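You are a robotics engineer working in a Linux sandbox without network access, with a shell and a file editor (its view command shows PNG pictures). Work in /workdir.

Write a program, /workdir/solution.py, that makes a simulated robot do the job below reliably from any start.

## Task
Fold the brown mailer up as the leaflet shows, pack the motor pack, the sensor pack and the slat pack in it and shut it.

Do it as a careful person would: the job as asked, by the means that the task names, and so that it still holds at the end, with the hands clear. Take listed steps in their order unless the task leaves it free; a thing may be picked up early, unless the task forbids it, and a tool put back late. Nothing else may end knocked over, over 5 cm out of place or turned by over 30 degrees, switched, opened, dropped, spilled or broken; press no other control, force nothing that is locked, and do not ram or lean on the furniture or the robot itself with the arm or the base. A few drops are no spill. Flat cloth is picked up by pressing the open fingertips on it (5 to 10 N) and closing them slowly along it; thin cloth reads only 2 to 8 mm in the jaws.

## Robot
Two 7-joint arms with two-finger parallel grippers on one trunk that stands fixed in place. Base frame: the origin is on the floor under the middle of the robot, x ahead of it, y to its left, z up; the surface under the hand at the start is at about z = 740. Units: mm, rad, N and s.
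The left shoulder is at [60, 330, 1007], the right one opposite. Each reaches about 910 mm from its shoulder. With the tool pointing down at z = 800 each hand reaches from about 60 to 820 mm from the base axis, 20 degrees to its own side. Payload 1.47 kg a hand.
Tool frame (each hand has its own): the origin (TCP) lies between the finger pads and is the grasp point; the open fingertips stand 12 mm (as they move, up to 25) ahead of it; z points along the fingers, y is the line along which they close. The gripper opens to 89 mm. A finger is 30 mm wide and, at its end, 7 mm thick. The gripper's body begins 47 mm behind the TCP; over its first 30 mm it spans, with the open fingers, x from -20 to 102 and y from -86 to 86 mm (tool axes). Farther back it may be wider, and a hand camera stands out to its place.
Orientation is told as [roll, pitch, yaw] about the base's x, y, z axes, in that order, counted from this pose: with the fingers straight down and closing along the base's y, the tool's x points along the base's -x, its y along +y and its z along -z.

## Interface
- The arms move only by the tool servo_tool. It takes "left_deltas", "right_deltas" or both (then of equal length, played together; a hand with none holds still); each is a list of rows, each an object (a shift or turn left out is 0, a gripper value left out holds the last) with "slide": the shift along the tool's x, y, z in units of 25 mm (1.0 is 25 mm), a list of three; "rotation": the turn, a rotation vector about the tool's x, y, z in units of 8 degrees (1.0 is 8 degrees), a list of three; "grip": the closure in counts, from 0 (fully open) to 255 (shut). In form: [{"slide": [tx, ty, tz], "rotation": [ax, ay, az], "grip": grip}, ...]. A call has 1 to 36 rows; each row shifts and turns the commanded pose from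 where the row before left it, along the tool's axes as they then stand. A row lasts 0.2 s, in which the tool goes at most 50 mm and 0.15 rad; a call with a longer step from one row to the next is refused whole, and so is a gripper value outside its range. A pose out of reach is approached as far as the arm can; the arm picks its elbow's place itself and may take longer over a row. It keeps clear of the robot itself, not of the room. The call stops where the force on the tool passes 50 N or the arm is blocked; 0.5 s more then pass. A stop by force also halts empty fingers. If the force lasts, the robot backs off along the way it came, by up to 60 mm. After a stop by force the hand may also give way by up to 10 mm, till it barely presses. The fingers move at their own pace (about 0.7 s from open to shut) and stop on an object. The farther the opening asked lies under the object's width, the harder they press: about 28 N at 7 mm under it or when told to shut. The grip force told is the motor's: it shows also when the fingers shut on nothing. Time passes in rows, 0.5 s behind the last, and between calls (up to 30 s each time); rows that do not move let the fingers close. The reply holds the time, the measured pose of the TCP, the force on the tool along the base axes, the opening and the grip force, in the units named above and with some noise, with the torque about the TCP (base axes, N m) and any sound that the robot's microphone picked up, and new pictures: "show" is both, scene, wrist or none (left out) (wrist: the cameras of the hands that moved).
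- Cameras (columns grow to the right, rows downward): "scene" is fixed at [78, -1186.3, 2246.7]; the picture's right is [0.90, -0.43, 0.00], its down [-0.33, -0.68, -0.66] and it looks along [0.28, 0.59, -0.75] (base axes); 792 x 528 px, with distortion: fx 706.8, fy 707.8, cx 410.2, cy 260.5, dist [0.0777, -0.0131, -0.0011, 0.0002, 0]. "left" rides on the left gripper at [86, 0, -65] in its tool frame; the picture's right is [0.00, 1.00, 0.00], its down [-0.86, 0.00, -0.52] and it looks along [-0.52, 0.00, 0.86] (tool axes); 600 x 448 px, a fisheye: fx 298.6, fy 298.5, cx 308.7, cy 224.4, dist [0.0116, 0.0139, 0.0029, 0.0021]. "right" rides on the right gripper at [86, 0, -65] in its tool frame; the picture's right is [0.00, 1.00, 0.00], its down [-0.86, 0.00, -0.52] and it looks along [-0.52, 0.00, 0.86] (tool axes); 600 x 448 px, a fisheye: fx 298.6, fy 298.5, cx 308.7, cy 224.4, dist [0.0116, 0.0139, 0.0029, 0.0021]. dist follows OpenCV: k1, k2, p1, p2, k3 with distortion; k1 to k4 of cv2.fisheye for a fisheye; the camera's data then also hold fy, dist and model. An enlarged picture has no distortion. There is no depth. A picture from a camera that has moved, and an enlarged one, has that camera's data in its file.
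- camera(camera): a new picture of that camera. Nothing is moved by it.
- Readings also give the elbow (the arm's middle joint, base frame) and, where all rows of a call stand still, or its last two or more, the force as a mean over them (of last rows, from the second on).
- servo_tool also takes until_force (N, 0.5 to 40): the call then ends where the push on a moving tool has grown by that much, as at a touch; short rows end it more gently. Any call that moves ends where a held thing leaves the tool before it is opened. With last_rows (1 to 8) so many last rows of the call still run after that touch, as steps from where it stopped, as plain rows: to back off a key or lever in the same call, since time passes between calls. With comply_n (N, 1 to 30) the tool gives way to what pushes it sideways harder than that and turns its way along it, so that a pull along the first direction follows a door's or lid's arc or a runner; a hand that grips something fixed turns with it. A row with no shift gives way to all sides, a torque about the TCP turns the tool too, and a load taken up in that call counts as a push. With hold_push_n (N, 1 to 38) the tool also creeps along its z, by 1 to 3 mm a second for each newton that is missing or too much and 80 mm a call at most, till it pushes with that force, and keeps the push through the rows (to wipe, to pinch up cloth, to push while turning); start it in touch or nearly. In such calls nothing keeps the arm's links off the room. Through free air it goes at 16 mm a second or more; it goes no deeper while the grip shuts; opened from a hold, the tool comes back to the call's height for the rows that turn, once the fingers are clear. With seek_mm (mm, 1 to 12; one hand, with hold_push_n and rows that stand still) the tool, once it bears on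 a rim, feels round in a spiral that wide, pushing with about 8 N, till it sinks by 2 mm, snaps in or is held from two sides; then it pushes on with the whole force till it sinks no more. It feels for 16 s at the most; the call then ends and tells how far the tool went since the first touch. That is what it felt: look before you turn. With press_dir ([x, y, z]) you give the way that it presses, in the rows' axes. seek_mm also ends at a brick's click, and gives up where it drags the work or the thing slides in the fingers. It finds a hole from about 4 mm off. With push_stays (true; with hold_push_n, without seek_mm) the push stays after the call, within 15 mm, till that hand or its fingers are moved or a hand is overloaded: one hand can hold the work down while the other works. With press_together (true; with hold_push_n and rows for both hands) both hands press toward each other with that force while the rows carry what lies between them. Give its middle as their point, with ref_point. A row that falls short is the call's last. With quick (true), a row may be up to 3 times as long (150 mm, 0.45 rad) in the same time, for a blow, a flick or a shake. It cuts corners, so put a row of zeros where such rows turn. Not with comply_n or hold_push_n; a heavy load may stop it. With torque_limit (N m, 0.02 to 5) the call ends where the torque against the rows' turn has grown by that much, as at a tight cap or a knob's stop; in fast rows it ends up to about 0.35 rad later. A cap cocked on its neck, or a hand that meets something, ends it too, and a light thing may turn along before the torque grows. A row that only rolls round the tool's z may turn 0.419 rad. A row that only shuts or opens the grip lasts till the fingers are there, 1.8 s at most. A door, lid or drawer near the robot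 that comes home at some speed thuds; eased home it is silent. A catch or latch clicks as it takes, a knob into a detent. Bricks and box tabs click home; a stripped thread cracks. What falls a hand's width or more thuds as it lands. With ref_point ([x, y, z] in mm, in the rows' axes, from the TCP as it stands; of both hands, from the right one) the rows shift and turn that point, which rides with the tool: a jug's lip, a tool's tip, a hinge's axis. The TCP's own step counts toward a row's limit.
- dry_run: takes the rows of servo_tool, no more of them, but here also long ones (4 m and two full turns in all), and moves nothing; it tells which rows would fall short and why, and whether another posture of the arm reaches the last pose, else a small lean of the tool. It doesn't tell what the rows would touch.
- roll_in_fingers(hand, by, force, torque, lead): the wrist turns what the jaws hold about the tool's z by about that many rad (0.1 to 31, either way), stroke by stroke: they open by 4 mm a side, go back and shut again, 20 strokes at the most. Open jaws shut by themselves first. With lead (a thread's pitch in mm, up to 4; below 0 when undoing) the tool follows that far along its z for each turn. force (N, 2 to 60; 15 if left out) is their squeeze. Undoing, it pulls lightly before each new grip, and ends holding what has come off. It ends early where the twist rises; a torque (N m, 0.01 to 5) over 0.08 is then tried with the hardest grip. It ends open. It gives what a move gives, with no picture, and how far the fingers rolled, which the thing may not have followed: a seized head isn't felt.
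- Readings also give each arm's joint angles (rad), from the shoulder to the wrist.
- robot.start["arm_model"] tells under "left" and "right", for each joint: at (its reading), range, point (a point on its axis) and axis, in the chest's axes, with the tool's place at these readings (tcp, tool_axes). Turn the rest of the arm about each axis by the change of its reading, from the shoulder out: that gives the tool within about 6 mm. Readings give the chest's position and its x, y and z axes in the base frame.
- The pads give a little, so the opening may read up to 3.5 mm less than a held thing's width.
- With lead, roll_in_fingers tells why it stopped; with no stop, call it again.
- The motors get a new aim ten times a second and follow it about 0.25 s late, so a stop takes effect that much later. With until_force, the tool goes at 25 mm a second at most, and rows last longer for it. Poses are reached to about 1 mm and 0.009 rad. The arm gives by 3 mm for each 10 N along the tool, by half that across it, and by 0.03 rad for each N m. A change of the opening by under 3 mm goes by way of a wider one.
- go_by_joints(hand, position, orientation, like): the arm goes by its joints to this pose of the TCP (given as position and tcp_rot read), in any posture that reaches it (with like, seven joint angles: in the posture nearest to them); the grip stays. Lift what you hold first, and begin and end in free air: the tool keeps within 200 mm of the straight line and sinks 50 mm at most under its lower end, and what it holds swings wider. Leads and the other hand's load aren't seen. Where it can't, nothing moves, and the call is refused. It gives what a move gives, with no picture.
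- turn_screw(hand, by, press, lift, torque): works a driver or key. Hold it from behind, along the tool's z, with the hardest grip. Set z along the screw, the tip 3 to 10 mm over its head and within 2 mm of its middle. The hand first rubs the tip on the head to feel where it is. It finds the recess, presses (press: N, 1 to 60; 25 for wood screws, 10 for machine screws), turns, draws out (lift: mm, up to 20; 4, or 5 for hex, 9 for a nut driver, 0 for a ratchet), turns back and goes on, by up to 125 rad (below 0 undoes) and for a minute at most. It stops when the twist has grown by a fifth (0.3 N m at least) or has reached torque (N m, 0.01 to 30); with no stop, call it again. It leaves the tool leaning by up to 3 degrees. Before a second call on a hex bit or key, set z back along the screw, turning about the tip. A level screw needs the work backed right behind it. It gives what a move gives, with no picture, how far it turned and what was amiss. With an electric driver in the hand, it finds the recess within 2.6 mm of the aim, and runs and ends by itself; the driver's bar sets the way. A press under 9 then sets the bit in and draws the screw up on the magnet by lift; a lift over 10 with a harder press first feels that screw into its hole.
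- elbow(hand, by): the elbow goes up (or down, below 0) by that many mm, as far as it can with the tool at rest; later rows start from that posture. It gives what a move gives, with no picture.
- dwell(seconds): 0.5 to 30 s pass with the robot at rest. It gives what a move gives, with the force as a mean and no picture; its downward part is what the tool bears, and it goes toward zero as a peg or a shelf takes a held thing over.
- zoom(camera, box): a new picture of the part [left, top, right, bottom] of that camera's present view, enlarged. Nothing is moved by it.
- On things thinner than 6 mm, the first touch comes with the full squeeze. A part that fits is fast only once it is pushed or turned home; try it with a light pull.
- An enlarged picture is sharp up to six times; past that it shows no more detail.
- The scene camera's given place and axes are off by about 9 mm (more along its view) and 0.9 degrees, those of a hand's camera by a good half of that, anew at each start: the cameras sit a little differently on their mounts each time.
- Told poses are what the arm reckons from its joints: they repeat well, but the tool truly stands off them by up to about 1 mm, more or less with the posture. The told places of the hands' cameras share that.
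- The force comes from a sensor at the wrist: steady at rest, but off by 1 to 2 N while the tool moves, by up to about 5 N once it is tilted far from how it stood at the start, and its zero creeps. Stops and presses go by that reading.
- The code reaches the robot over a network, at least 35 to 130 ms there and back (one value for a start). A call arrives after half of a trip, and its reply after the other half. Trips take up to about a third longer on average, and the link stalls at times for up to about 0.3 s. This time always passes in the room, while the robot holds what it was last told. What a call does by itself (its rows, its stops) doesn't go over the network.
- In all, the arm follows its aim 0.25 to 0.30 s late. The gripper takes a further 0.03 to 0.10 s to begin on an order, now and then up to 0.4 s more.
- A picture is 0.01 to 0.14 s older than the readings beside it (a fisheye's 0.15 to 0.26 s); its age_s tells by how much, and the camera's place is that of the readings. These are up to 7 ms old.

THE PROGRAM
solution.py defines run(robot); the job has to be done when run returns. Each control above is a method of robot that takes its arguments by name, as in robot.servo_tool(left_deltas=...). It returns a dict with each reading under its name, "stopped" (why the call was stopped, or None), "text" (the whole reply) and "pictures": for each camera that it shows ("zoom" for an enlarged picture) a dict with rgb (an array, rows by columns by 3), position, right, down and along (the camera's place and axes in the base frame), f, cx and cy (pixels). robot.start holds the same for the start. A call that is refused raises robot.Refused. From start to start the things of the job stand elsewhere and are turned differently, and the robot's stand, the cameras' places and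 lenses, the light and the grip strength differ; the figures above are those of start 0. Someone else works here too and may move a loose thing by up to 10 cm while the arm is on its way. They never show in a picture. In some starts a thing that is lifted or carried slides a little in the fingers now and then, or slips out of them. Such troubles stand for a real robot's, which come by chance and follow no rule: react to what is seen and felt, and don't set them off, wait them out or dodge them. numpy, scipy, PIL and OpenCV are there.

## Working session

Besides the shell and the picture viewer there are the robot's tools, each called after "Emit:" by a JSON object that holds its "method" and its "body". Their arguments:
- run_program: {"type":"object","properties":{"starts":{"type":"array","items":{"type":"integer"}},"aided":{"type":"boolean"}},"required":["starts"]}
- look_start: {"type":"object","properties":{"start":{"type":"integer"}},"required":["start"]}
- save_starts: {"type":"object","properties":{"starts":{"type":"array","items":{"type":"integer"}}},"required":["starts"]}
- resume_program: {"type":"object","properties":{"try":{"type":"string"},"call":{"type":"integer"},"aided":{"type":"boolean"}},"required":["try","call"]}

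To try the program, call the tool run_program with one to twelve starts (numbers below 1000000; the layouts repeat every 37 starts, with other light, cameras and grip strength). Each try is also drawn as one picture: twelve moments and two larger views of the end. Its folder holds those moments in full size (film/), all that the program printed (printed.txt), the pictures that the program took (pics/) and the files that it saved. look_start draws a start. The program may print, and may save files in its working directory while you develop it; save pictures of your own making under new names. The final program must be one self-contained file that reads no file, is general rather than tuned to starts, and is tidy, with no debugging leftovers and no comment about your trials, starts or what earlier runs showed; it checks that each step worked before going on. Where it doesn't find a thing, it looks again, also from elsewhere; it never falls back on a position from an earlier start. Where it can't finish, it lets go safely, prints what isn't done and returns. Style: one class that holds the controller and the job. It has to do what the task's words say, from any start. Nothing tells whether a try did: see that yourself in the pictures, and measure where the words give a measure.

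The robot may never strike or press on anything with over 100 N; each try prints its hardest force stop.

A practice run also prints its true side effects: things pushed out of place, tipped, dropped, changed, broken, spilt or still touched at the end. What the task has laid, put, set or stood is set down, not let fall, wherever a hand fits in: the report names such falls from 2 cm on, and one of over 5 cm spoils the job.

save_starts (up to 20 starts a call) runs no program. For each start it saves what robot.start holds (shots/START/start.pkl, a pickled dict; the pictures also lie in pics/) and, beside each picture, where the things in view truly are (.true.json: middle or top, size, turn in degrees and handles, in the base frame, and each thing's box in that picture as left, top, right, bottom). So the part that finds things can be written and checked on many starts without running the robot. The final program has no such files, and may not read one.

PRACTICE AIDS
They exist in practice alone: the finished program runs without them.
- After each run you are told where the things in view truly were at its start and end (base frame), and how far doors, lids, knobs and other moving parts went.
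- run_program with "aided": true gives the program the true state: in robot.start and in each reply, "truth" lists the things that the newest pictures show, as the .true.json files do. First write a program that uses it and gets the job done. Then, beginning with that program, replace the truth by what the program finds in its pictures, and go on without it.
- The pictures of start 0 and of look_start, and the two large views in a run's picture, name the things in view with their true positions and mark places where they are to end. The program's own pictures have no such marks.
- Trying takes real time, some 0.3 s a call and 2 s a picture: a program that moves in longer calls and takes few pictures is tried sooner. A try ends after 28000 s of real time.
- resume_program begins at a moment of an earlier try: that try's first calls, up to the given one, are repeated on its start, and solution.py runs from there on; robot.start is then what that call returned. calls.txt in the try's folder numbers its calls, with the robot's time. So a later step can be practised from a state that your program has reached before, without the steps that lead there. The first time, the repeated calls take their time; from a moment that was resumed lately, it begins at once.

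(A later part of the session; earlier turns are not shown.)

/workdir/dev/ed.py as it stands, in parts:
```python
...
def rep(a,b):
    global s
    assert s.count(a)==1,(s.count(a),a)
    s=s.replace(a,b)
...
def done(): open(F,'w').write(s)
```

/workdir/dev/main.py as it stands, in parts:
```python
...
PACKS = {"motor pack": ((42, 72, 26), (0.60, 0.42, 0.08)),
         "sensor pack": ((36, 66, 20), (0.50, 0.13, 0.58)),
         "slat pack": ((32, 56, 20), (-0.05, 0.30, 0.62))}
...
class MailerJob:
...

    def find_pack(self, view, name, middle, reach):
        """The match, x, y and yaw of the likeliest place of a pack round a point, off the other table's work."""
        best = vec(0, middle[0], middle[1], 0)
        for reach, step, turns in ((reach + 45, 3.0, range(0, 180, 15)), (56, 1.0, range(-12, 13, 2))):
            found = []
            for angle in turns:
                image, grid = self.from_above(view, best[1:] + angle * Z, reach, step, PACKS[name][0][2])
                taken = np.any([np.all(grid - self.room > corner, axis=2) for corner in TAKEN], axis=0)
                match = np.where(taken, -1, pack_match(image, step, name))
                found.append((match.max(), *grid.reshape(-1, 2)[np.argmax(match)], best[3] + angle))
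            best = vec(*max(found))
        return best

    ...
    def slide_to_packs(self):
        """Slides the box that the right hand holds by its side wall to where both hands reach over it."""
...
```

```bash
cd /workdir && sed -n 520,900p dev/main.py
```

```text
            self.views = self.look({hand: self.lookout(hand, camera) for hand in hands})
            fits = [self.find_mailer(self.views, self.station, {**loose, **dict(folds)}, turns)
                    for folds in (goal, *misses)]
            best = min(fits, key=lambda fit: fit[2] + 0.003 * (fit is not fits[0]))
            if best[2] < 0.15:
                self.station = best[0]
                self.folds.update(best[1])
                return best is fits[0]
        raise RuntimeError("the mailer does not look as it should")

    def achieve(self, action, goal, *misses, hands=BOTH):
        """Repeats an action of these hands till the mailer is seen with the fold angles of the goal."""
        for _ in range(4):
            with self.guarded(*hands):
                action()
            if self.survey(goal, *misses, hands=hands):
                return
        raise RuntimeError("a fold does not stay")

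    # ---- poses in the mailer's frame ----

    @staticmethod
    def attitude(lean_x, lean_y, camera):
        """Tool axes for a wrist that leans towards x and y, with the camera at this heading."""
        return turn(vec(-lean_y, lean_x, 0)) @ turn(Z * (camera + 180)) @ TOOL_DOWN

    @staticmethod
    def bulge(R, normal):
        """How far the middle of the shut fingertips stands off a plane that they touch."""
        n = R.T @ normal
        return max(HALF_FINGER * abs(n[0]) + 6 * abs(n[1]), 8 * abs(n[0]) + 13.5 * abs(n[1]) - 9 * abs(n[2]))

    def at(self, tip, R, opening=0.0, side=1):
        """The pose with the middle of the fingertips at `tip`; side -1 mirrors it to the left."""
        mirror = np.diag([side, 1.0, 1.0])
        frame = turn(Z * self.yaw)
        R = frame @ mirror @ R @ np.diag([1.0, side, 1.0])
        return Pose(self.origin + frame @ mirror @ tip - tip_ahead(opening) * R[:, 2], R, opening)

    def sweep(self, hinge, flat, inward, keys, side=1, step=7.0):
        """Poses in which the shut fingers push a flap round its crease.

        A key is (fold angle, radius, lean to x, lean to y, camera heading).
        """
        poses = []
        for angle, radius, *attitude in blend(keys, step):
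            R = self.attitude(*attitude)
            along = cos(angle) * flat + sin(angle) * inward
            normal = sin(angle) * flat - cos(angle) * inward
            poses.append(self.at(hinge + radius * along + (self.bulge(R, normal) + HALF_CARD) * normal, R, side=side))
        return poses

    def edge_sweep(self, hinge, flat, length, face, keys, side=1):
        """Poses in which a narrow side of the shut fingers pushes a flap up by its far edge.

        A key is (fold angle, lean to x, lean to y, camera heading); `face` is 1 for the camera's side.
        """
        poses = []
        for angle, *attitude in blend(keys, 5.0):
            R = self.attitude(*attitude)
            edge = hinge + length * (cos(angle) * flat + sin(angle) * Z)
            poses.append(self.at(edge + 17 * R[:, 2] - face * (HALF_FINGER + HALF_CARD) * R[:, 0], R, side=side))
        return poses

    def scoop(self, hinge_y, length, last):
        """Poses in which the left hand takes the overhanging front edge up on its slanted fingers."""
        hinge = vec(25 if hinge_y < 0 else -25, hinge_y, HALF_CARD)
        return (self.edge_sweep(hinge, -Y, length, 1, [(-500 / length, *SCOOP), (50, *SCOOP)])
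                + self.sweep(hinge, -Y, Z, [(50, length - 17, *SCOOP)] + last)[1:])

    def hold(self, hand, pose, approach=80 * Z, newtons=24.0):
        self.fly(hand, self.shifted(pose, approach), self.shifted(pose, 12 * Z))
        self.move(hand, self.shifted(pose, 3 * Z))
        self.press(hand, newtons, [self.aim[hand]] * 5)

    def rise(self, hand, height):
        self.fly(hand, self.above(self.aim[hand], height))

    def bench(self, depth, y, limits, yaw):
        """A station this far behind the table's edge, as near to y as the limits from its left end allow."""
        return vec(self.room[0] + depth, np.clip(y, *(self.room[1] + vec(*limits))), yaw)

    # ---- the blank and the room ----

    def look_round(self):
        """Finds the blank, the cameras' true mounts and the near left corner of the grey table."""
        views = [self.view(hand, self.reply["pictures"][hand]) for hand in BOTH]
        for _ in range(3):
            self.station = self.find_mailer(views, self.station, {}, range(0, 360, 15))[0]
            views = []
            for camera, height in ((170, 260), (90, 190), (0, 315)):
                views += self.look({hand: self.lookout(hand, camera, height) for hand in BOTH})
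            self.station, _, mismatch = self.find_mailer(views, self.station, {}, range(-30, 31, 15))
            if mismatch < 0.14:
                break
        else:
            raise RuntimeError("the mailer's blank is nowhere to be seen")
        self.station = self.fit(views, self.station, {}, calibrate=True)[0]
        for spot in ((400, 200), (450, 380), (300, 60)):
            corner = self.find_corner(*self.look({"left": self.upright("left", spot, 315, 0)}))
            if corner is not None:
                self.room = corner + (160, 0)
                return
        raise RuntimeError("the blue table is nowhere to be seen")

    def nook_pose(self, hand, nook, station, gap):
        """The shut fingertips on the table in an inside corner of the blank, its pivot at the station."""
        frame = turn(Z * station[2])
        corner = vec(station[0], station[1], TABLE) + frame @ (vec(*nook[0], 0) - PIVOT)
        outward = (corner - self.shoulder[hand])[:2]
        lean = np.clip((np.linalg.norm(outward) - 670) / 4.5, 0, 25)
        R = turn(Z * heading(outward)) @ self.attitude(-lean, 0, 90)
        normals = np.c_[nook[1:], (0, 0)] @ frame.T
        standoff = gap + abs(normals @ R[:, :2]) @ (HALF_FINGER, 5)
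        tip = corner + np.r_[np.linalg.solve(normals[:, :2], standoff), self.bulge(R, Z)]
        return Pose(tip - tip_ahead(0) * R[:, 2], R, 0.0)

    def within_bounds(self, poses):
        """Whether these poses are in reach, on the free part of the table and clear of each other's arms."""
        arms = []
        for hand, pose in poses.items():
            outward, spot = (pose.p - self.shoulder[hand])[:2], pose.p[:2] - self.room
            free = np.all(spot > (5, BASKET + 35)) and np.any(spot + 15 < TAKEN[0])
            if not (free and 280 < np.linalg.norm(outward) < 785):
                return False
            arms.append(np.linspace(pose.p[:2] - 0.6 * outward, pose.p[:2], 12))
        return len(arms) == 1 or np.linalg.norm(arms[0][:, None] - arms[1], axis=2).min() > 150

    def course(self, nooks, stations):
        """The pivot's way through the stations, as far as the hands can go in these corners."""
        course = [self.station + turn(Z * self.yaw) @ PIVOT]
        for station in stations:
            count = int(np.linalg.norm((station - course[-1]) * (1, 1, 3)) / 8) + 1
            course += list(np.linspace(course[-1], station, count + 1)[1:])
        return list(takewhile(lambda station: self.within_bounds(
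            {hand: self.nook_pose(hand, nook, station, 2.5) for hand, nook in nooks.items()}), course))

    def steer(self, nooks, course):
        """Slides the blank along the course with the fingertips that stand on the table in these corners."""
        starts = {hand: self.nook_pose(hand, nook, course[0], 10.0) for hand, nook in nooks.items()}
        self.together({hand: [self.above(pose, 150), self.shifted(pose, 6 * Z)] for hand, pose in starts.items()})
        stops = ([(course[0], gap) for gap in (10, 10, 8, 6, 4)] + [(station, 2.5) for station in course]
                 + [(course[-1], 2.5), (course[-1], 7.0)])
        paths = {}
        for hand, nook in nooks.items():
            self.touch(hand, -10 * Z)
            lift = (self.aim[hand].p[2] - 2 - starts[hand].p[2]) * Z
            paths[hand] = [self.shifted(self.nook_pose(hand, nook, *stop), lift) for stop in stops]
            paths[hand].append(self.above(paths[hand][-1], 150))
        self.together(paths)
        self.station = course[-1] - turn(Z * course[-1][2]) @ PIVOT

    def lay_blank(self):
        """Lays the blank with its lid away from the robot and its front wall over the table's edge."""
        goal = self.bench(120, -125, (-520, -405), -90)
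        for _ in range(12):
            self.survey()
            frame = turn(Z * self.yaw)
            pivot = self.station + frame @ PIVOT
            goal[2] = self.yaw + wrap(goal[2] - self.yaw)
            if np.all(abs(pivot - goal) < (9, 15, 5)):
                return
            way = [vec(*(self.room + (188, -505 + 35 * max(0, -cos(yaw)) ** 2)), yaw)
                   for yaw in np.linspace(self.yaw, goal[2], int(abs(goal[2] - self.yaw) / 20) * 2)] + [goal]
            cages = [{"left": NOOKS[a], "right": NOOKS[b]} for a, b in CAGES]
            cages.sort(key=lambda cage: frame[1, :2] @ np.subtract(cage["right"][0], cage["left"][0]))
            plan = max([(cage, self.course(cage, way)) for cage in cages], key=lambda plan: len(plan[1]))
            if len(plan[1]) < 3:
                shoves = [({hand: nook}, self.course({hand: nook}, [pivot + 40 * frame @ unit(PIVOT - (*nook[0], 0))]))
                          for hand in BOTH for nook in NOOKS]
                shoves = [shove for shove in shoves if len(shove[1]) > 2]
                if not shoves:
                    raise RuntimeError("the blank lies out of reach")
                plan = min(shoves, key=lambda shove: np.linalg.norm(shove[1][-1] - way[0]))
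            with self.guarded(*plan[0]):
                self.steer(*plan)
        raise RuntimeError("the blank does not come to lie at the table's edge")

    # ---- front and back wall ----

    def break_back_crease(self):
        """Holds the back wall down, stands the floor up and tips it back, which lifts the lid off the table."""
        self.hold("right", self.at(vec(40, 96, 11), self.attitude(22, 24, 95)))
        path = self.scoop(54, 168.5, [(103, 142, *SCOOP)])
        start = self.shifted(path[0], -25 * Y)
        self.fly("left", self.above(start, 150), start)
        self.move("left", *path)
        self.move("left", *path[:10:-1], self.shifted(path[11], vec(0, -50, 20)), speed=150.0)
        self.fly("left", self.at(vec(-200, -60, 190), self.attitude(-30, 0, 30)))
        R = self.attitude(22, 0, 90)
        self.rise("right", 150)
        self.fly("right", self.at(vec(40, -15, 150), R))
        self.move("right", self.at(vec(40, -15, 90), R), self.at(vec(40, -30, 15), R), speed=60.0)
        self.rise("right", 110)

    def raise_back_wall(self):
        """Folds the back wall far past upright and keeps it there, so that it springs back to nearly upright."""
        hinge, first = vec(0, 54, HALF_CARD), min(self.folds["back wall"] - 9, 50)
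        up = self.edge_sweep(hinge, Y, 221, -1, [(first, 15, -12, 88), (60, 15, 0, 90), (88, 15, 6, 91)])
        over = self.sweep(hinge, Y, Z, [(92, 204, 15, 14, 92), (103, 185, 15, 24, 93), (116, 145, 15, 25, 93),
                                        (128, 100, 15, 15, 92), (136, 80, 15, 8, 91), (144, 76, 15, 5, 91)])
        self.hold("left", self.at(vec(-147, -5, 8), self.attitude(-38, 0, 90)))
        self.fly("right", self.at(vec(190, 150, 180), self.attitude(15, -8, 90)),
                 self.shifted(up[0], vec(150, 0, 20)), up[0])
        self.move("right", *up, *over, speed=150.0)
        self.wait(24)
        self.move("right", *over[::-1], self.shifted(over[0], vec(0, 20, 50)), speed=200.0)
        self.rise("left", 110)

    def raise_front_wall(self):
        path = self.scoop(-54, 60.5, [(90, 40, *SCOOP), (144, 46, -15, -34, 85.5)])
        start = self.shifted(path[0], -25 * Y)
        self.fly("right", self.at(vec(200, 70, 260), self.attitude(25, 0, 90)))
        self.hold("right", self.at(vec(82, 14, 8), self.attitude(36, -5, 90)), vec(70, 0, 60))
        self.fly("left", self.at(vec(-165, -140, 110), self.attitude(*SCOOP)), self.above(start, 80), start)
        self.move("left", *path, speed=60.0)
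        self.wait(24)
        self.move("left", *path[:13:-2], self.shifted(path[14], vec(0, -20, 50)))
        self.fly("left", self.at(vec(-330, -20, 200), self.attitude(0, 0, 90)))
        self.fly("right", *[self.shifted(self.aim["right"], shift) for shift in (vec(20, 0, 30), vec(90, 0, 90))])

    def raise_walls(self):
        for _ in range(3):
            self.lay_blank()
            with self.guarded(*BOTH):
                self.break_back_crease()
            if self.survey({"back wall": 37, "lid": 1}, {"back wall": 0, "lid": 0}):
                break
        else:
            raise RuntimeError("the back wall does not come up")
        self.achieve(self.raise_back_wall, *[{"back wall": angle} for angle in (81, 59, 37)])
        self.achieve(self.raise_front_wall, *[{"front wall": angle} for angle in (81, 50, 25, 0)])

    # ---- holding and sliding the mailer ----

    def pinch_card(self, hand, layers):
        if abs(self.grip(hand, 0.0) - 3 * layers) > 1 + layers:
            raise RuntimeError(f"the {hand} hand did not get hold of the card")

    def take_front_wall(self):
        def grip(opening):
            return self.at(vec(50, -55, 27), self.attitude(15, -2, 0), opening, -1)

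        start = self.shifted(grip(45.0), -6 * Y)
        self.fly("right", self.above(start, 120), start)
        self.move("right", grip(12.0), speed=10.0)
        self.pinch_card("right", 1)

    def take_side_wall(self, side):
        def grip(opening):
            return self.at(vec(85, -12, 34), self.attitude(0, -25, -90), opening, side)

        self.fly(HANDS[side], self.shifted(grip(36.0), vec(0, -35, 85)), grip(36.0))
        self.move(HANDS[side], grip(16.0))
        self.pinch_card(HANDS[side], 3)

    def let_go(self, hand):
        self.grip(hand, 36.0)
        self.fly(hand, self.shifted(self.above(self.aim[hand], 130), -20 * Y))

    def stand_by(self, side):
        self.fly(HANDS[side], self.at(vec(200, -60, 170), self.attitude(10, 0, -60), side=side))

    def slide(self, stations):
        """Slides the mailer that the right hand holds through the stations; tells whether it got there."""
        frame, held, path = turn(Z * self.yaw), self.aim["right"], []
        spot, R = frame.T @ (held.p - self.origin), frame.T @ held.R
        for station in stations:
            for self.station in np.linspace(self.station, station, int(abs(station[2] - self.yaw) / 7) + 2)[1:]:
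                frame = turn(Z * self.yaw)
                path.append(held._replace(p=self.origin + frame @ spot, R=frame @ R))
        self.move("right", *path, speed=90.0)
        self.survey({"front wall": 88}, hands=["left"])
        error = self.station - stations[-1]
        return self.measured("right").opening > 1 and np.hypot(*error[:2]) < 25 and abs(wrap(error[2])) < 10

    def turn_round(self):
        """Takes the mailer by its front wall and turns it clockwise till its lid is towards the robot."""
        middle = self.room + (np.clip(530 - self.room[0], 125, 173), -505)
        depth = np.clip(480 - self.room[0], 80, 100)
        for _ in range(3):
            yaw = self.yaw - 90 - wrap(self.yaw - 180)
            self.fly("left", self.upright("left", self.origin + (-20, 380, 0), 290, 0))
            if self.yaw - yaw > 120:
                self.fly("right", self.at(vec(200, -80, 130), self.attitude(10, 0, 150)))
            with self.guarded("right"):
                self.take_front_wall()
                if self.slide([vec(*middle, self.yaw), vec(*middle, yaw), self.bench(depth, -60, (-432, -405), yaw)]):
                    return
                self.let_go("right")
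            self.survey({"front wall": 80}, hands=["left"])
        raise RuntimeError("the mailer could not be turned round")

    def slide_to_packs(self):
        """Slides the box that the right hand holds by its side wall to where both hands reach over it."""
        for _ in range(3):
            self.fly("left", self.upright("left", self.room + (40, 100), 280, 0))
            arrived = self.slide([self.bench(75, 40, (-400, -245), self.yaw + wrap(90 - self.yaw))])
            self.let_go("right")
            self.stand_by(-1)
            if arrived:
                return
            self.survey()
            self.take_side_wall(-1)
        raise RuntimeError("the box could not be slid to the packs")

    # ---- ears and side walls ----

    def push_ears(self, side):
        hand = HANDS[side]
        path = self.sweep(vec(85, 57, 26), X, -Y, [(-25, 38, 40, 5, 0), (30, 38, 40, 0, 0), (90, 36, 38, -10, -15),
                                                   (120, 36, 25, -18, -45), (158, 40, 8, -20, -75)], side, 10.0)
        self.fly(hand, self.at(vec(200, -20, 120), self.attitude(30, 0, 0), side=side),
                 self.shifted(path[0], vec(60 * side, 0, 40)), path[0])
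        self.move(hand, *path)
        self.wait(4)
        self.move(hand, *path[:9:-1], self.shifted(path[10], vec(45 * side, -10, 50)))
        path = self.sweep(vec(85, -57, 22), X, Y, [(-25, 36, 8, 0, 0), (90, 36, 8, 0, -20), (158, 40, 0, 0, -20)],
                          side, 10.0)
        self.fly(hand, self.shifted(path[0], vec(40 * side, 0, 55)), self.shifted(path[0], 50 * Z), path[0])
        self.move(hand, *path)
        self.wait(4)
        self.move(hand, *path[:8:-1], self.shifted(path[9], vec(10 * side, 0, 60)))

    def fold_ears(self, side):
        outcomes = [{("front ear", side): front, ("back ear", side): back} for front in (92, 0) for back in (88, 0)]
        self.achieve(lambda: self.push_ears(side), *outcomes, hands=[HANDS[side]])

    def nudge_back_wall(self):
        path = self.sweep(vec(112, 54, HALF_CARD), Y, Z, [(55, 125, 40, 0, 0), (96, 125, 40, 0, 0)])
        out = vec(70, 0, 20)
        self.fly("left", self.at(vec(200, 0, 140), self.attitude(30, 0, 0)), self.shifted(path[0], out), path[0])
        self.move("left", *path)
        self.move("left", *path[:1:-1], self.shifted(path[2], out), speed=50.0)

    def take_ears(self):
        """Pinches the tips of both right ears and rolls on them, which draws the back wall upright."""
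        def grip(y, z, lean, opening=0.0):
            R = self.attitude(0, lean, -90)
            return self.at(vec(85, y, z) + 9 * R[:, 2], R, opening)

        self.fly("left", self.at(vec(200, 0, 140), self.attitude(20, 0, -30)),
                 grip(-15, 110, -26, 44.0), grip(2.5, 41, -26, 44.0))
        self.pinch_card("left", 1)
        self.move("left", grip(0.5, 27, -26), *[grip(0.5, 27, lean) for lean in range(-26, -7, 2)], speed=15.0)
        self.move("left", grip(0.5, 35, -8), speed=15.0)
        self.resync("left")

    def turn_ears_in(self):
        """Folds all four ears in; from then on the left hand keeps both walls upright by the right pair."""
        self.turn_round()
        self.fold_ears(1)
        for _ in range(3):
            with self.guarded("left"):
                self.nudge_back_wall()
                self.take_ears()
            self.let_go("right")
            self.stand_by(-1)
            self.survey({"back wall": 86}, hands=["right"])
            if self.folds["back wall"] > 84 and 1 < self.measured("left").opening < 5:
                return self.fold_ears(-1)
            self.let_go("left")
            self.stand_by(1)
            self.survey({"back wall": 80, "front wall": 82})
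            self.stand_by(-1)
            self.take_front_wall()
        raise RuntimeError("the back wall does not stay upright")

    def raise_side_wall(self, side):
        """Tilts the box to get under a side flap, stands that up and breaks the crease along the wall's top."""
        hand, holder, hinge = HANDS[side], HANDS[-side], vec(88.3, -4, HALF_CARD)
        up = (self.edge_sweep(hinge, X, 127, 1, [(14, 25, 0, 180), (45, 38, 0, 180)], side)
              + self.sweep(hinge, X, Z, [(52, 108, 38, 0, 180), (90, 83, 38, -8, 180)], side))
        over = self.sweep(hinge + 61 * Z, Z, -X, [(0, 22, 38, -8, 180), (50, 26, 38, -8, 180), (108, 36, 36, -8, 180)],
                          side, 12.0)
        start, level, frame = self.shifted(up[0], 22 * side * X), self.aim[holder], turn(Z * self.yaw)
        edge, tilt = self.origin - 215 * side * frame @ X, turn(-5 * side * frame @ Y)
        self.fly(hand, self.at(vec(200, -20, 125), self.attitude(10, 0, -90), side=side), self.above(start, 150))
        self.move(holder, level._replace(p=edge + tilt @ (level.p - edge), R=tilt @ level.R), speed=30.0)
        try:
            self.fly(hand, start)
```

```bash
cd /workdir && sed -n 900,1220p dev/main.py
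```

```text
            self.fly(hand, start)
            self.move(hand, up[0], speed=50.0)
        finally:
            self.move(holder, level, speed=30.0)
        self.move(hand, *up, speed=80.0)
        self.move(hand, *over, speed=30.0)
        self.wait(8)
        self.move(hand, *over[::-1], *up[:7:-1], self.shifted(up[8], vec(30 * side, 0, 10)))

    def jaws(self, outer, lean, opening, side):
        """Jaws across a side wall, with the tip of the outer pad at this x and z."""
        tip = vec(outer[0], -2, outer[1]) + opening / 2 * vec(-cos(lean), 0, sin(lean))
        return self.at(tip, turn(Y * lean) @ self.attitude(0, -6, -90), opening, side)

    def roll_inner_wall(self, side):
        """One finger keeps the side wall upright while the other rolls the inner wall down over the ears."""
        hand = HANDS[side]
        up = [self.jaws(outer, 45, 86.0, side) for outer in [(190, 90), (140, 38), (126, 35), (110, 47), (90, 53)]]
        over = []
        for fold, height in [(60, 53), (85, 47), (105, 40), (125, 33), (140, 28), (152, 24)]:
            inner = (vec(88.3, 62.4) + 6.7 * vec(-sin(min(fold, 90)), cos(min(fold, 90)))
                     + 45 * vec(-sin(fold), cos(fold)) + HALF_CARD * vec(cos(fold), sin(fold)))
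            span = (inner - (90, height)) * (-1, 1)
            over.append(self.jaws((90, height), heading(span), np.linalg.norm(span), side))
        self.fly(hand, self.above(up[0], 190), up[0])
        self.move(hand, *up, speed=60.0)
        for pose in over + [self.jaws((91, 25), -3, 23.0, side)]:
            self.send({hand: [row._replace(opening=pose.opening) for row in self.steps(hand, [pose], 60.0)]})
        rocking = zip((81, 81, 82, 83, 84, 85, 85, 85, 85, 85, 85), (-3, -3, -1, 1, 3, 5, 7, 9, 9, 4, 0))
        self.move(hand, *[self.jaws((x, 24.5), lean, 0.0, side) for x, lean in rocking])
        self.grip(hand, 36.0)

    def seat_tabs(self, side, newtons):
        hand, top = HANDS[side], self.at(vec(85, -8, 64), self.attitude(0, -8, -90), side=side)
        self.fly(hand, self.shifted(top, 50 * Z), self.shifted(top, 8 * Z))
        self.touch(hand, -30 * Z, newtons)
        self.rise(hand, 150)

    def fold_side_wall(self, side):
        """Raises a side wall and rolls it over the ears, till both its tabs have clicked into their slots."""
        hands = [HANDS[side]]
        flat, raised, sprung, hooked, locked = [
            {("outer wall", side): outer, ("wall top", side): top, ("inner wall", side): inner}
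            for outer, top, inner in ((0, 0, 0), (50, 54, 5), (50, 58, 46), (90, 80, 100), (90, 91, 89))]

        def lock():
            self.clicks = 0
            self.roll_inner_wall(side)
            if self.survey(hooked, sprung, raised, hands=hands):
                for newtons in (25, 32, 38):
                    self.seat_tabs(side, newtons)
                    if self.clicks >= 2:
                        return

        self.achieve(lambda: self.raise_side_wall(side), raised, flat, hands=hands)
        self.achieve(lock, locked, sprung, raised, hands=hands)
        self.folds.update(locked)

    def fold_side_walls(self):
        self.fold_side_wall(-1)
        self.take_side_wall(-1)
        self.let_go("left")
        self.stand_by(1)
        self.survey(hands=["left"])
        self.fold_side_wall(1)

    # ---- the packs ----

    def find_packs(self, names):
        """The stations of these packs, for which the left hand looks from one place after another."""
        found = {name: vec(0, 0, 0, 0) for name in names}
        for spot, camera in (((110, -130), 0), ((100, -80), 90), ((100, -330), -90), ((250, -400), 0), ((60, 80), 0)):
            view, = self.look({"left": self.upright("left", self.room + spot, 290, camera)})
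            for name in names:
                found[name] = max(found[name], self.find_pack(view, name, self.room + (100, -150), 400), key=tuple)
            if min(match for match, *_ in found.values()) > 0.09:
                break
        for name, (match, *_) in found.items():
            if match < 0.04:
                raise RuntimeError(f"the {name} is nowhere to be seen")
        return {name: place[1:] for name, place in found.items()}

    def pack_grip(self, name, station, lengthwise):
        """The pose of the left hand with its open jaws round a pack."""
        size = PACKS[name][0][lengthwise]
        outward = station[:2] - self.shoulder["left"][:2]
        ahead = heading(outward) + (0 if np.linalg.norm(outward) < 560 else -75)
        camera = ahead + wrap(station[2] + (0 if lengthwise else 90) - ahead, 180)
        R = turn(Z * camera) @ self.attitude(PACK_LEAN, 0, 0)
        return Pose(vec(*station[:2], TABLE + 11) - tip_ahead(size) * R[:, 2], R, min(size + 14, OPEN))

    def finger_room(self, name, stations, lengthwise):
        """How far the open fingers stay from the other packs when they take this one."""
        grip = self.pack_grip(name, stations[name], lengthwise)
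        fingers = np.array([(x, side * (grip.opening / 2 + y), 24) for side in (-1, 1)
                            for x, y in ((-16, 0), (-16, 6), (-8, 13), (0, 13), (8, 13), (16, 6), (16, 0))])
        room = 10.0
        for other in stations.keys() - {name}:
            local = (grip.p + fingers @ grip.R.T - (*stations[other][:2], 0)) @ turn(Z * stations[other][2])
            room = min(room, (abs(local[:, :2]) - vec(*PACKS[other][0][:2]) / 2).max(axis=1).min())
        return room

    def pick(self, name, station, lengthwise=False):
        """Takes a pack after a close look at it."""
        for back, height in ((0, 120), (55, 150), (0, 190), (90, 130)):
            grip = self.pack_grip(name, station, lengthwise)
            self.fly("left", self.above(Pose(grip.p - back * grip.R[:, 0], grip.R, OPEN), height))
            self.wait(0.5)
            match, *seen = self.find_pack(self.view("left"), name, station, 130)
            if match > 0.06:
                moved, station = np.hypot(*(seen - station)[:2]), vec(*seen)
                if moved < 25:
                    break
        else:
            raise RuntimeError(f"the {name} is no longer there")
        grip, size = self.pack_grip(name, station, lengthwise), PACKS[name][0][lengthwise]
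        self.fly("left", self.shifted(grip, 60 * Z), self.shifted(grip, 24 * Z))
        if self.touch("left", -24 * Z, 6.0) or abs(self.grip("left", size - 9) - size + 1.5) > 4:
            raise RuntimeError(f"the jaws did not close on the {name}")

    def set_down(self, name, pose, height, gap, via=()):
        """Carries the held pack at this height to a pose, lowers it till it stands and opens by this gap a side."""
        held, start = self.measured("left").opening, self.aim["left"]
        *via, pose = [stop._replace(opening=start.opening) for stop in (*via, pose)]
        self.fly("left", self.above(start, 70), *[self.above(stop, height) for stop in (*via, pose)])
        if self.measured("left").opening < held - 4:
            raise RuntimeError(f"the {name} slipped out of the jaws")
        self.fly("left", self.shifted(pose, 32 * Z))
        self.touch("left", -40 * Z, 3.0)
        self.grip("left", held + 2 * gap)
        self.rise("left", 130)

    def park_packs(self):
        """Clears the packs off the part of the table on which the mailer is folded."""
        for _ in range(10):
            stations = self.find_packs(PACKS)
            waiting = [name for name in PACKS if stations[name][1] < self.room[1] + PARKING[name][1] - 45]
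            if not waiting:
                return
            _, name, lengthwise = max(
                (self.finger_room(name, stations, lengthwise) - 5 * lengthwise - 100 * (name == "motor pack"),
                 name, lengthwise) for name in waiting for lengthwise in (False, True))
            with self.guarded("left"):
                self.pick(name, stations[name], lengthwise)
                self.set_down(name, self.pack_grip(name, vec(*(self.room + PARKING[name]), 90), lengthwise), 70, 7)
        raise RuntimeError("the packs could not be moved out of the way")

    def packs_inside(self):
        """The x in the mailer's frame of each pack that is seen to lie in it."""
        self.survey()
        places = {}
        for name in PACKS:
            match, x, y, _ = max((self.find_pack(view, name, self.station, 70, 2 * HALF_CARD) for view in self.views),
                                 key=tuple)
            spot = (vec(x, y, TABLE) - self.origin) @ turn(Z * self.yaw)
            if match > 0.04 and abs(spot[0]) < 80 and abs(spot[1]) < 50:
                places[name] = spot[0]
        return places

    def put_in(self, name, x):
        place = self.at(vec(x, 4, 14), self.attitude(0, -PACK_LEAN, -90), PACKS[name][0][0])
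        self.pick(name, self.find_packs([name])[name])
        self.set_down(name, place, 114, 3, [self.shifted(place, vec(200 - x, -20, 0)), self.shifted(place, -14 * Y)])
        self.stand_by(1)

    def push_aside(self, name, x, side):
        """Pushes a pack in the box from this x towards a side wall, leaving room for the lid's wing."""
        width, _, height = PACKS[name][0]
        start, end = [self.at(vec(face - 6, 4, height - 4), self.attitude(0, -PACK_LEAN, -90), side=side)
                      for face in (side * x - width / 2 - 6, 65 - width)]
        self.stand_by(1)
        self.fly("left", self.shifted(self.above(start, 120), -14 * Y), self.shifted(start, 14 * Z))
        if not self.touch("left", -14 * Z):
            self.move("left", end, self.shifted(end, -5 * side * X), speed=30.0)
        self.rise("left", 130)
        self.stand_by(1)

    def fill_box(self):
        """Puts the motor pack on the right, the sensor pack on the left and the slat pack between them."""
        self.slide_to_packs()
        sides = {"motor pack": 1, "sensor pack": -1}
        pushes = 0
        for _ in range(16):
            places = self.packs_inside()
            missing = [name for name in PACKS if name not in places]
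            if not missing:
                return
            faces = {name: side * places[name] - PACKS[name][0][0] / 2 for name, side in sides.items() if name in places}
            short = [name for name, face in faces.items() if face + PACKS[name][0][0] < 59]
            with self.guarded("left"):
                if short and pushes < 2 * len(places):
                    pushes += 1
                    self.push_aside(short[-1], places[short[-1]], sides[short[-1]])
                elif missing[0] in sides:
                    self.put_in(missing[0], 25 * sides[missing[0]])
                else:
                    self.put_in(missing[0], (faces["motor pack"] - faces["sensor pack"]) / 2 - 1)
        raise RuntimeError(f"the {missing[0]} could not be put in")

    # ---- the lid ----

    def push_wing(self, side):
        hand = HANDS[side]
        path = self.sweep(vec(77.2, 54, 98), X, -Y, [(-30, 36, 25, 20, 0), (30, 36, 25, 14, 0), (90, 36, 25, -12, -15),
                                                     (130, 36, 22, -22, -50), (166, 38, 14, -27, -76)], side, 10.0)
        self.take_side_wall(-side)
        self.fly(hand, self.shifted(path[0], vec(70 * side, 0, 30)), path[0])
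        self.move(hand, *path)
        self.wait(6)
        self.move(hand, *path[:11:-1], self.shifted(path[12], vec(50 * side, -10, 30)))
        self.stand_by(side)
        self.let_go(HANDS[-side])
        self.stand_by(-side)

    @staticmethod
    def flap_point(lid, flap, radius):
        """A point on the outside of the tuck flap at these fold angles of lid and flap."""
        both = lid + flap
        return (vec(0, 54, 62.6) + 104.2 * vec(0, -sin(lid), cos(lid))
                + radius * vec(0, -sin(both), cos(both)) + HALF_CARD * vec(0, cos(both), sin(both)))

    def back_up(self):
        """Sets the right hand's open fingers against the back wall, so that the box can neither slide nor tip."""
        stop = self.at(vec(0, 68, 44), self.attitude(0, 36, 90), 70.0)
        if np.linalg.norm(stop.p - self.aim["right"].p) > 60:
            self.fly("right", *[self.shifted(stop, shift) for shift in (vec(-200, 40, 90), vec(0, 40, 30), 15 * Y)])
        self.move("right", self.shifted(stop, -3 * Y), speed=30.0)
        self.station = self.station - 3 * turn(Z * self.yaw) @ Y

    def crease_flap(self):
        """Bears on the tuck flap's edge and draws it forward."""
        self.back_up()
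        path = [self.at(vec(0, y, z), self.attitude(0, 0, -90)) for y, z in
                [(55, 228), (55, 219), (42, 216), (28, 211), (24, 202), (14, 196), (2, 185), (-6, 172), (-9, 158)]]
        self.fly("left", self.shifted(path[0], vec(120, 0, 25)), self.shifted(path[0], 25 * Z), path[0])
        self.move("left", *path[1:4], speed=30.0)
        self.move("left", *path[4:5], speed=30.0)
        self.move("left", *path[5:], speed=40.0)
        self.rise("left", 260)

    def crease_lid(self):
        """Bears on the crease between lid and flap and draws it forward."""
        self.back_up()
        path = [self.at(self.flap_point(lid, 90 - lid, 3) - depth * Z, self.attitude(0, 0, -90))
                for lid, depth in blend([(0, 11), (22, 11), (40, 8), (54, 7)], 5.0)]
        self.fly("left", self.above(path[0], 260), self.shifted(path[0], 25 * Z))
        self.move("left", path[0], speed=30.0)
        self.move("left", *path[1:5], speed=30.0)
        self.move("left", *path[5:], speed=40.0)
        self.rise("left", 230)

    def tuck_in(self):
        """Pushes the flap under the lid and leads it in behind the front wall."""
        self.back_up()
        R = self.attitude(0, -12, -90)
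        path = [self.at(self.flap_point(lid, both - lid, 40) + HALF_FINGER * R[:, 0], R)
                for both, lid in blend([(85, 30), (102, 31), (125, 35), (156, 40), (181, 66)], 5.0)]
        self.fly("left", self.shifted(path[0], 50 * Z))
        self.move("left", *path[:9], speed=50.0)
        self.move("left", *path[9:16], speed=50.0)
        self.move("left", *path[16:], speed=50.0)
        self.move("left", self.shifted(path[-1], -20 * Y), self.shifted(path[-1], vec(0, -25, 100)), speed=60.0)

    def press_lid(self):
        R = self.attitude(0, 0, -90)
        self.fly("left", self.at(vec(0, -30, 165), R), self.at(vec(0, -30, 120), R))
        self.move("left", *[self.at(vec(0, y, z), R) for y, z in ((-31, 105), (-39, 80), (-40, 72))], speed=40.0)
        self.touch("left", -12 * Z, 8.0)
        self.wait(25)
        self.rise("left", 200)

    def fold_wings_and_flap(self):
        for side in (1, -1):
            self.achieve(partial(self.push_wing, side), *[{("wing", side): angle} for angle in (97, 70, 0)])
        self.achieve(self.crease_flap, {"flap": 46}, {"flap": 8}, hands=["left"])

    def shut_lid(self):
        ajar, tucked, shut = [{"lid": lid, "flap": flap} for lid, flap in ((33, 60), (66, 104), (91, 88))]
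        self.achieve(self.crease_lid, {"lid": 28}, {"lid": 5}, hands=["left"])
        for _ in range(3):
            if self.folds["lid"] < 50:
                self.achieve(self.tuck_in, tucked, ajar, hands=["left"])
            with self.guarded("left"):
                self.press_lid()
            if self.survey(shut, tucked, ajar, hands=["left"]) and self.folds["lid"] > 86:
                return self.fly("right", self.shifted(self.aim["right"], vec(0, 30, 30)))
        raise RuntimeError("the lid does not stay shut")

    # ---- the job ----

    def tasks(self):
        return [("find the mailer", self.look_round),
                ("clear the packs out of the way", self.park_packs),
                ("raise the front and back wall", self.raise_walls),
                ("turn the ears in", self.turn_ears_in),
                ("raise and lock the side walls", self.fold_side_walls),
                ("pack the three packs", self.fill_box),
                ("fold the lid's wings and flap", self.fold_wings_and_flap),
                ("shut the lid", self.shut_lid)]

    def run(self):
        tasks = self.tasks()
        try:
            while tasks:
                tasks[0][1]()
                tasks.pop(0)
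            print("The mailer is folded, packed and shut.")
        except (RuntimeError, self.robot.Refused) as trouble:
            print(f"Stopped because {trouble}. Not done: {', '.join(name for name, _ in tasks)}.")
            for hand in BOTH:
                self.back_off(hand)
        for hand in BOTH:
            with suppress(RuntimeError, self.robot.Refused):
                self.rise(hand, max(self.aim[hand].p[2] - TABLE, 240))


def run(robot):
    MailerJob(robot).run()
```

```bash
cd /workdir && cat dev/aid.py; cat dev/rs.py; cat dev/mk.sh; cat dev/ed.py; cat dev/last.sh; cat dev/end.sh; cat dev/t1.py
```

```text
import builtins, pickle, sys, traceback
np.set_printoptions(precision=1,suppress=True,linewidth=200)
def log(*a):
    with open('log.txt','a') as f: builtins.print(*a,file=f)
def print(*a): log('  >',str(a[0])[:110])
SHORT={'front wall':'fw','back wall':'bw','lid':'l','flap':'tf'}
for _s,_n in((1,'r'),(-1,'l')):
    SHORT.update({(k,_s):_n+v for k,v in{'front ear':'fe','back ear':'be','wing':'lw','outer wall':'ow','wall top':'wt','inner wall':'iw'}.items()})
def caller():
    f=sys._getframe(2)
    while f.f_code.co_name in('move','fly','press','rise','together','touch','look','send','survey','achieve','grip'):
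        if f.f_code.co_name=='achieve': return SHORT[list(f.f_locals['goal'])[0]]
        f=f.f_back
    return f.f_code.co_name
def ints(v): return ','.join('%.0f'%x for x in np.round(v)+0)
class Tap:
    def __init__(s,r): s.r=r; s.start=r.start; s.Refused=r.Refused; s.T={}; s.n=0; s.aided='truth' in r.start; s.eat(r.start)
    def eat(s,rep):
        s.clock=rep.get('clock',s.__dict__.get('clock',0))
        for t in rep.get('truth',[]) if rep.get('pictures') else []: s.T[t['name'].replace('brown mailer ','')]=dict(t,at=s.clock)
    def __getattr__(s,k):
        def f(**a):
            s.n+=1
            try: rep=getattr(s.r,k)(**a)
            except s.Refused as x: log('  refused',k,str(x)[:150]); raise
            s.eat(rep)
            for l in rep['text'].split('\n'):
                if 'heard' in l: log('   ',s.clock,l[:100])
            return rep
        return f
class Aid(MailerJob):
    loud=20; nsur=0; terse=False
    def __init__(s,r): super().__init__(Tap(r)); s.seen={}; s.fits=[]
    def send(s,paths,**o):
        t=super().send(paths,**o)
        for h,p in paths.items():
            m=s.measured(h); F=turn(Z*s.yaw).T; q=s.reply[h+'_joint angles']
            extra=[l for l in s.reply['text'].split('\n') if not l.startswith(('clock','left_','right_','chest','stops so far','heard')) and 'joints allow' not in l]
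            extra=[l[:130] for l in extra if not ('until_force' in o and 'limit' not in l)]
            e=F@(m.p-p[-1].p)
            odd=abs(q[6])>2.97 or abs(q[0])>2.7 or extra or (not o and (np.linalg.norm(s.force(h))>s.loud or np.linalg.norm(e)>s.loud))
            if odd: log(' ',caller(),h[0],'#%d'%s.robot.n,'e',ints(e),'F',ints(F@s.force(h)),'q',vec(*q)[[0,2,6]],*extra)
        return t
    def angles(s,age=1e9): return {''.join(w[0] for w in n.split()):t['now'] for n,t in s.robot.T.items() if 'now' in t and t['at']>s.robot.clock-age}
    def changes(s):
        A=s.angles(); c={n:a for n,a in sorted(A.items()) if abs(a-s.seen.get(n,0))>(1 if n in('fw','bw') else 2.5)}; s.seen.update(c)
        return ' '.join('%s=%.0f'%i for i in c.items())
    def true_station(s):
        m=s.robot.T['brown mailer']; T={n:t for n,t in s.robot.T.items() if t['at']>m['at']-3}
        L={'front wall':(0,-54),'back wall':(0,54),'left outer wall':(-88.3,0),'right outer wall':(88.3,0)}
        a=[(0,0)]+[L[n] for n in L if n in T]; b=[m['centre'][:2]]+[T[n]['pivot'][:2] for n in L if n in T]
        a=np.array(a)@[1,1j]; b=np.array(b)@[1,1j]
        r=np.sum((b-b.mean())*np.conj(a-a.mean()))+3000*np.exp(1j*np.radians(m['yaw'])); r/=abs(r); o=b.mean()-r*a.mean()
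        return vec(o.real,o.imag,np.degrees(np.angle(r)))
    def note(s,cam='scene'):
        s.robot.camera(camera=cam)
        if s.robot.T: log('  .',sys._getframe(1).f_code.co_name,s.reply['clock'],ints(s.true_station()),s.robot.T['brown mailer']['tilt'],s.changes())
    def view(s,hand,picture=None):
        v=super().view(hand,picture); v.picture['reply']={k:x for k,x in s.reply.items() if k not in('pictures','truth','text','arm_model')}
        return v
    def state(s): return dict(n=s.robot.n,**{k:getattr(s,k) for k in('mount','room','station','folds')},aim={h:tuple(p) for h,p in s.aim.items()})
    def keep(s,kind,views,**d):
        V=[(v.hand,dict(v.picture,rgb=cv2.imencode('.png',v.picture['rgb'])[1])) for v in views]
        pickle.dump(dict(d,views=V,state=s.state(),T=s.robot.T,true=s.true_station() if s.robot.T else None,angles=s.angles(3)),open('v%03d_%s.pkl'%(s.robot.n,kind),'wb'))
    def find_mailer(s,*a):
        r=super().find_mailer(*a); s.fits.append(r); return r
    def survey(s,*a,**k):
        s.fits=[]; before=dict(guess=s.station,folds=dict(s.folds),outcomes=a); r=None; who=caller()
        try: r=super().survey(*a,**k); return r
        finally:
            if s.robot.T and a: s.robot.camera(camera='scene')
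            s.keep(who,s.views,**before); head='%s #%d %s m%s'%(who[:9],s.robot.n,'' if r else 'MISS',ints([100*f[2] for f in s.fits]))
            names=[n for n in s.folds if n in('back wall','lid') or a and n in a[0]]
            if not s.robot.T: log(head,ints(s.station),*['%s=%.0f'%(SHORT[n],s.folds[n]) for n in names])
            else:
                t=s.true_station(); e=s.station-t; e[2]=wrap(e[2]); A=s.angles(3)
                bad=' '.join('%s:%.0f'%(SHORT[n],s.folds[n]) for n in names if abs(s.folds[n]-A.get(SHORT[n],s.folds[n]))>(2 if n in('back wall','lid') else 6))
                log(head,ints(t),'tilt%d'%s.robot.T['brown mailer']['tilt']*(s.robot.T['brown mailer']['tilt']>1),'e '+ints(e) if np.linalg.norm(e*(1,1,2))>2.8 else '',s.changes(),'| '+bad if bad else '')
    def find_pack(s,view,name,middle,reach,*a):
        r=super().find_pack(view,name,middle,reach,*a); t=s.robot.T.get(name)
        if t and not a:
            e=np.r_[r[1:3]-t['centre'][:2],wrap(r[3]-t['yaw'],180)]
            if r[0]<.07 or abs(e).max()>(4 if reach<200 else 8): log('  pack',name,reach,'%.3f'%r[0],ints(e),ints(t['centre']),t['tilt']); s.keep('pack'+name[:2],[view],name=name,middle=middle,reach=reach)
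        if a: s.matches.append(r[0])
        return r
    def packs_inside(s):
        s.matches=[]; r=super().packs_inside(); T=s.robot.T
        if T: t=s.true_station()
        log('   in',ints(list(r.values())),'match',ints(100*vec(*s.matches)),*['|'+ints([*(vec(*T[n]['centre'])-vec(*t[:2],740))@turn(Z*t[2]),wrap(T[n]['yaw']-t[2],180)]) for n in PACKS if T])
        return r
    def go(s,*code):
        for c in code or [f.__name__+'()' for _,f in s.tasks()]:
            try: eval('s.'+c)
            except Exception as x:
                log('FAIL',c,s.reply['clock'],repr(x)[:200],[t.name+':%d'%t.lineno for t in traceback.extract_tb(x.__traceback__)][2:]); s.note(); return
            pickle.dump(dict(state=s.state()),open('v%03d_end.pkl'%s.robot.n,'wb'))
            if c.startswith(('look','park')): log(c,'#%d'%s.robot.n,'room',ints(s.room))
        log('END',s.reply['clock'],s.changes())
"""rs.py run call 'code;code;...' [extra python file] -> solution.py resuming after that call; 'name+' = that task and the rest"""
import sys,pickle,os,glob,numpy as np
run,call,code=sys.argv[1:4]
d=pickle.load(open(glob.glob(f'/workdir/runs/{run}/v{int(call):03d}_*.pkl')[0],'rb'))['state']
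extra=open(sys.argv[4]).read() if len(sys.argv)>4 else 'class A(Aid): pass\n'
open('/workdir/dev/t2.py','w').write(extra+f'''
def run(robot):
    j=A(robot); d=pickle.loads({pickle.dumps(d)!r}); j.robot.n=d.pop('n'); j.__dict__.update(d); j.aim={{h:Pose(*p) for h,p in j.aim.items()}}
    C={code!r}.split(';'); N=[f.__name__ for _,f in j.tasks()]
    if C[-1][-1]=='+': C=C[:-1]+[n+'()' for n in N[N.index(C[-1][:-1]):]]
    j.go(*C)
''')
os.system('sh /workdir/dev/mk.sh t2')
cd /workdir; cat dev/main.py dev/aid.py dev/$1.py > solution.py; python3 -m py_compile solution.py; date
import atexit
F='/workdir/dev/main.py'; s=open(F).read()
def rep(a,b):
    global s
    assert s.count(a)==1,(s.count(a),a)
    s=s.replace(a,b)
def fn(name,b):
    "replace a whole method or function"
    global s
    import re
    m=re.search(r'^( *)def %s\(.*?(?=^\1(?:def |@|# ----|class |[A-Z_]+ = )|\Z)'%name,s,re.S|re.M); s=s[:m.start()]+(b.strip('\n')+'\n\n' if b else '')+s[m.end():]
def done(): open(F,'w').write(s)
cd /workdir; n=$(ls runs | tail -1 | cut -d_ -f1); for d in runs/${n}_*; do echo $d; cut -c1-${1:-330} $d/log.txt; done; date
cd /workdir; d=$(ls -d runs/*${1} | tail -1); python3 -c "
from PIL import Image
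i=Image.open('$d/film.png'); i.crop((0,600,1280,1000)).save('pics/a.png')"
def run(robot):
    Aid(robot).go()
```

```bash
cd /workdir/dev && python3 - <<'E'
from ed import *
rep('def find_pack(self, view, name, middle, reach):','def find_pack(self, view, name, middle, reach, floor=0.0):')
rep('reach, step, PACKS[name][0][2])','reach, step, floor + PACKS[name][0][2])')
rep('''        self.slide_to_packs()
        sides''','''        sides''')
rep('''                ("pack the three packs", self.fill_box),''','''                ("slide the box to the packs", self.slide_to_packs),
                ("pack the three packs", self.fill_box),''')
done()
E
cd .. && ls runs | tail -8; python3 dev/rs.py 050_start26 262 'fill_box+'
```

```text
048_start9
049_start9
050_start12
050_start17
050_start22
050_start26
050_start28
050_start4
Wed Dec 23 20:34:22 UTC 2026
```

Emit:
{"method": "resume_program", "body": {"try": "050_start26", "call": 262, "aided": true}}

```text
start 26: the program ran to its end; ended at 791 s after 118 calls; force stops 0; side effects: none; picture: runs/051_start26/film.png
truly, at the start (base frame, mm): brown mailer middle [592.0, -246.0, 741.0], turned -61.0 degrees; motor pack middle [539.0, 68.0, 753.0], turned -51.0 degrees; brown mailer inside top [595.0, -244.0, 743.0], turned -61.0 degrees; sensor pack middle [508.0, 157.0, 750.0], turned -82.0 degrees; slat pack middle [543.0, 229.0, 750.0], turned -42.0 degrees; brown mailer left front ear middle [466.0, -192.0, 741.0], turned to -0.0 degrees (shut 90.0, open 0.0); brown mailer front wall middle [518.0, -288.0, 741.0], turned to 0.0 degrees (shut 90.0, open 0.0); brown mailer left outer wall middle [533.0, -143.0, 741.0], turned to -0.0 degrees (shut 90.0, open 0.0); brown mailer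 left inner wall middle [500.0, -84.0, 741.0], turned to 0.0 degrees (shut 90.0, open 0.0); brown mailer left wall top middle [517.0, -113.0, 741.0], turned to 0.0 degrees (shut 90.0, open 0.0); brown mailer left back ear middle [611.0, -111.0, 741.0], turned to 0.0 degrees (shut 90.0, open 0.0); brown mailer right front ear middle [572.0, -382.0, 741.0], turned to -0.0 degrees (shut 90.0, open 0.0); folded pink t-shirt middle [750.0, 147.0, 771.0], turned -89.0 degrees; brown mailer back wall middle [665.0, -205.0, 741.0], turned to -0.0 degrees (shut 90.0, open 0.0); folded pink t-shirt middle [758.0, 152.0, 750.0], turned -91.0 degrees; brown mailer left lid wing middle [689.0, -78.0, 741.0], turned to 0.0 degrees (shut 90.0, open 0.0)
truly, at the end (base frame, mm): brown mailer middle [556.0, 38.0, 741.0], turned 92.0 degrees; motor pack middle [551.0, 63.0, 756.0], turned -88.0 degrees; brown mailer inside top [552.0, 38.0, 743.0], turned 92.0 degrees; sensor pack middle [496.0, 342.0, 750.0], turned -91.0 degrees; slat pack middle [496.0, 433.0, 750.0], turned -91.0 degrees; brown mailer back wall middle [503.0, 36.0, 772.0], turned to 91.3 degrees (shut 90.0, open 0.0); brown mailer lid middle [528.0, 37.0, 849.0], turned to 26.5 degrees (shut 90.0, open 0.0); brown mailer left lid wing middle [551.0, -37.0, 839.0], turned to 96.2 degrees (shut 90.0, open 0.0); brown mailer right lid wing middle [545.0, 112.0, 839.0], turned to 95.3 degrees (shut 90.0, open 0.0); brown mailer left wall top middle [559.0, -47.0, 803.0], turned to 84.6 degrees (shut 90.0, open 0.0); brown mailer left inner wall middle [559.0, -44.0, 773.0], turned to 94.7 degrees (shut 90.0, open 0.0); brown mailer right wall top middle [553.0, 123.0, 802.0], turned to 91.7 degrees (shut 90.0,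 open 0.0); brown mailer left outer wall middle [559.0, -51.0, 772.0], turned to 89.6 degrees (shut 90.0, open 0.0); brown mailer right outer wall middle [553.0, 126.0, 772.0], turned to 89.5 degrees (shut 90.0, open 0.0); brown mailer front wall middle [612.0, 40.0, 772.0], turned to 87.1 degrees (shut 90.0, open 0.0); brown mailer tuck flap middle [579.0, 39.0, 894.0], turned to 65.3 degrees (shut 90.0, open 0.0)
truly, parts that move: brown mailer left front ear turns from 90 (shut) to 0 (open) degrees: -0 at the start, -3.7 to 154.2 on the way, 89.5 at the end; brown mailer front wall turns from 90 (shut) to 0 (open) degrees: 0 at the start, 0 to 136.4 on the way, 87.1 at the end; brown mailer left outer wall turns from 90 (shut) to 0 (open) degrees: -0 at the start, -0.1 to 90.4 on the way, 89.6 at the end; brown mailer left inner wall turns from 90 (shut) to 0 (open) degrees: 0 at the start, -0.3 to 103 on the way, 94.7 at the end; brown mailer left wall top turns from 90 (shut) to 0 (open) degrees: 0 at the start, 0 to 99.1 on the way, 84.6 at the end; brown mailer left back ear turns from 90 (shut) to 0 (open) degrees: 0 at the start, -8.3 to 157.5 on the way, 89.5 at the end; brown mailer right front ear turns from 90 (shut) to 0 (open) degrees: -0 at the start, -3.7 to 159 on the way, 89.5 at the end; brown mailer back wall turns from 90 (shut) to 0 (open) degrees: -0 at the start, -0.1 to 140.2 on the way, 91.3 at the end
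```

```bash
cd /workdir && sh dev/last.sh
```

```text
runs/051_start26
packs_ins #266  m3 534,41,90   lfe=90 liw=95 low=90 lwt=84 rfe=90 row=90 rwt=93 
   in 70 match 8,8,1,0,19,28 |197,-3,13,0 |302,36,10,-1 |393,36,10,-1
packs_ins #285  m3 534,41,90   bw=90 fw=87 rbe=90 riw=86 
   in 25,19,-71 match 15,18,2,6,21,16 |25,5,16,0 |302,36,10,-1 |393,36,10,-1
rlw #301  m4,4,8 534,40,90   rlw=96 | l:1
llw #318  m4,4,9 534,39,91   llw=96 
tf #329  m4,6 537,39,91   bw=91 tf=46 | l:4
l #339  m4,5 546,38,92   l=27 
l #349 MISS m18,4 550,38,92    | bw:87 l:33
l #359 MISS m18,4 551,38,92    | bw:87 l:33
l #369 MISS m18,4 554,38,92    | bw:87 l:33
l #379 MISS m19,4 556,38,92    | bw:87 l:33
FAIL shut_lid() 790.0 RuntimeError('a fold does not stay') ['shut_lid:1180', 'achieve:537']
  . go 790.0 556,38,92 0 
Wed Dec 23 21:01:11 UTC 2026
```

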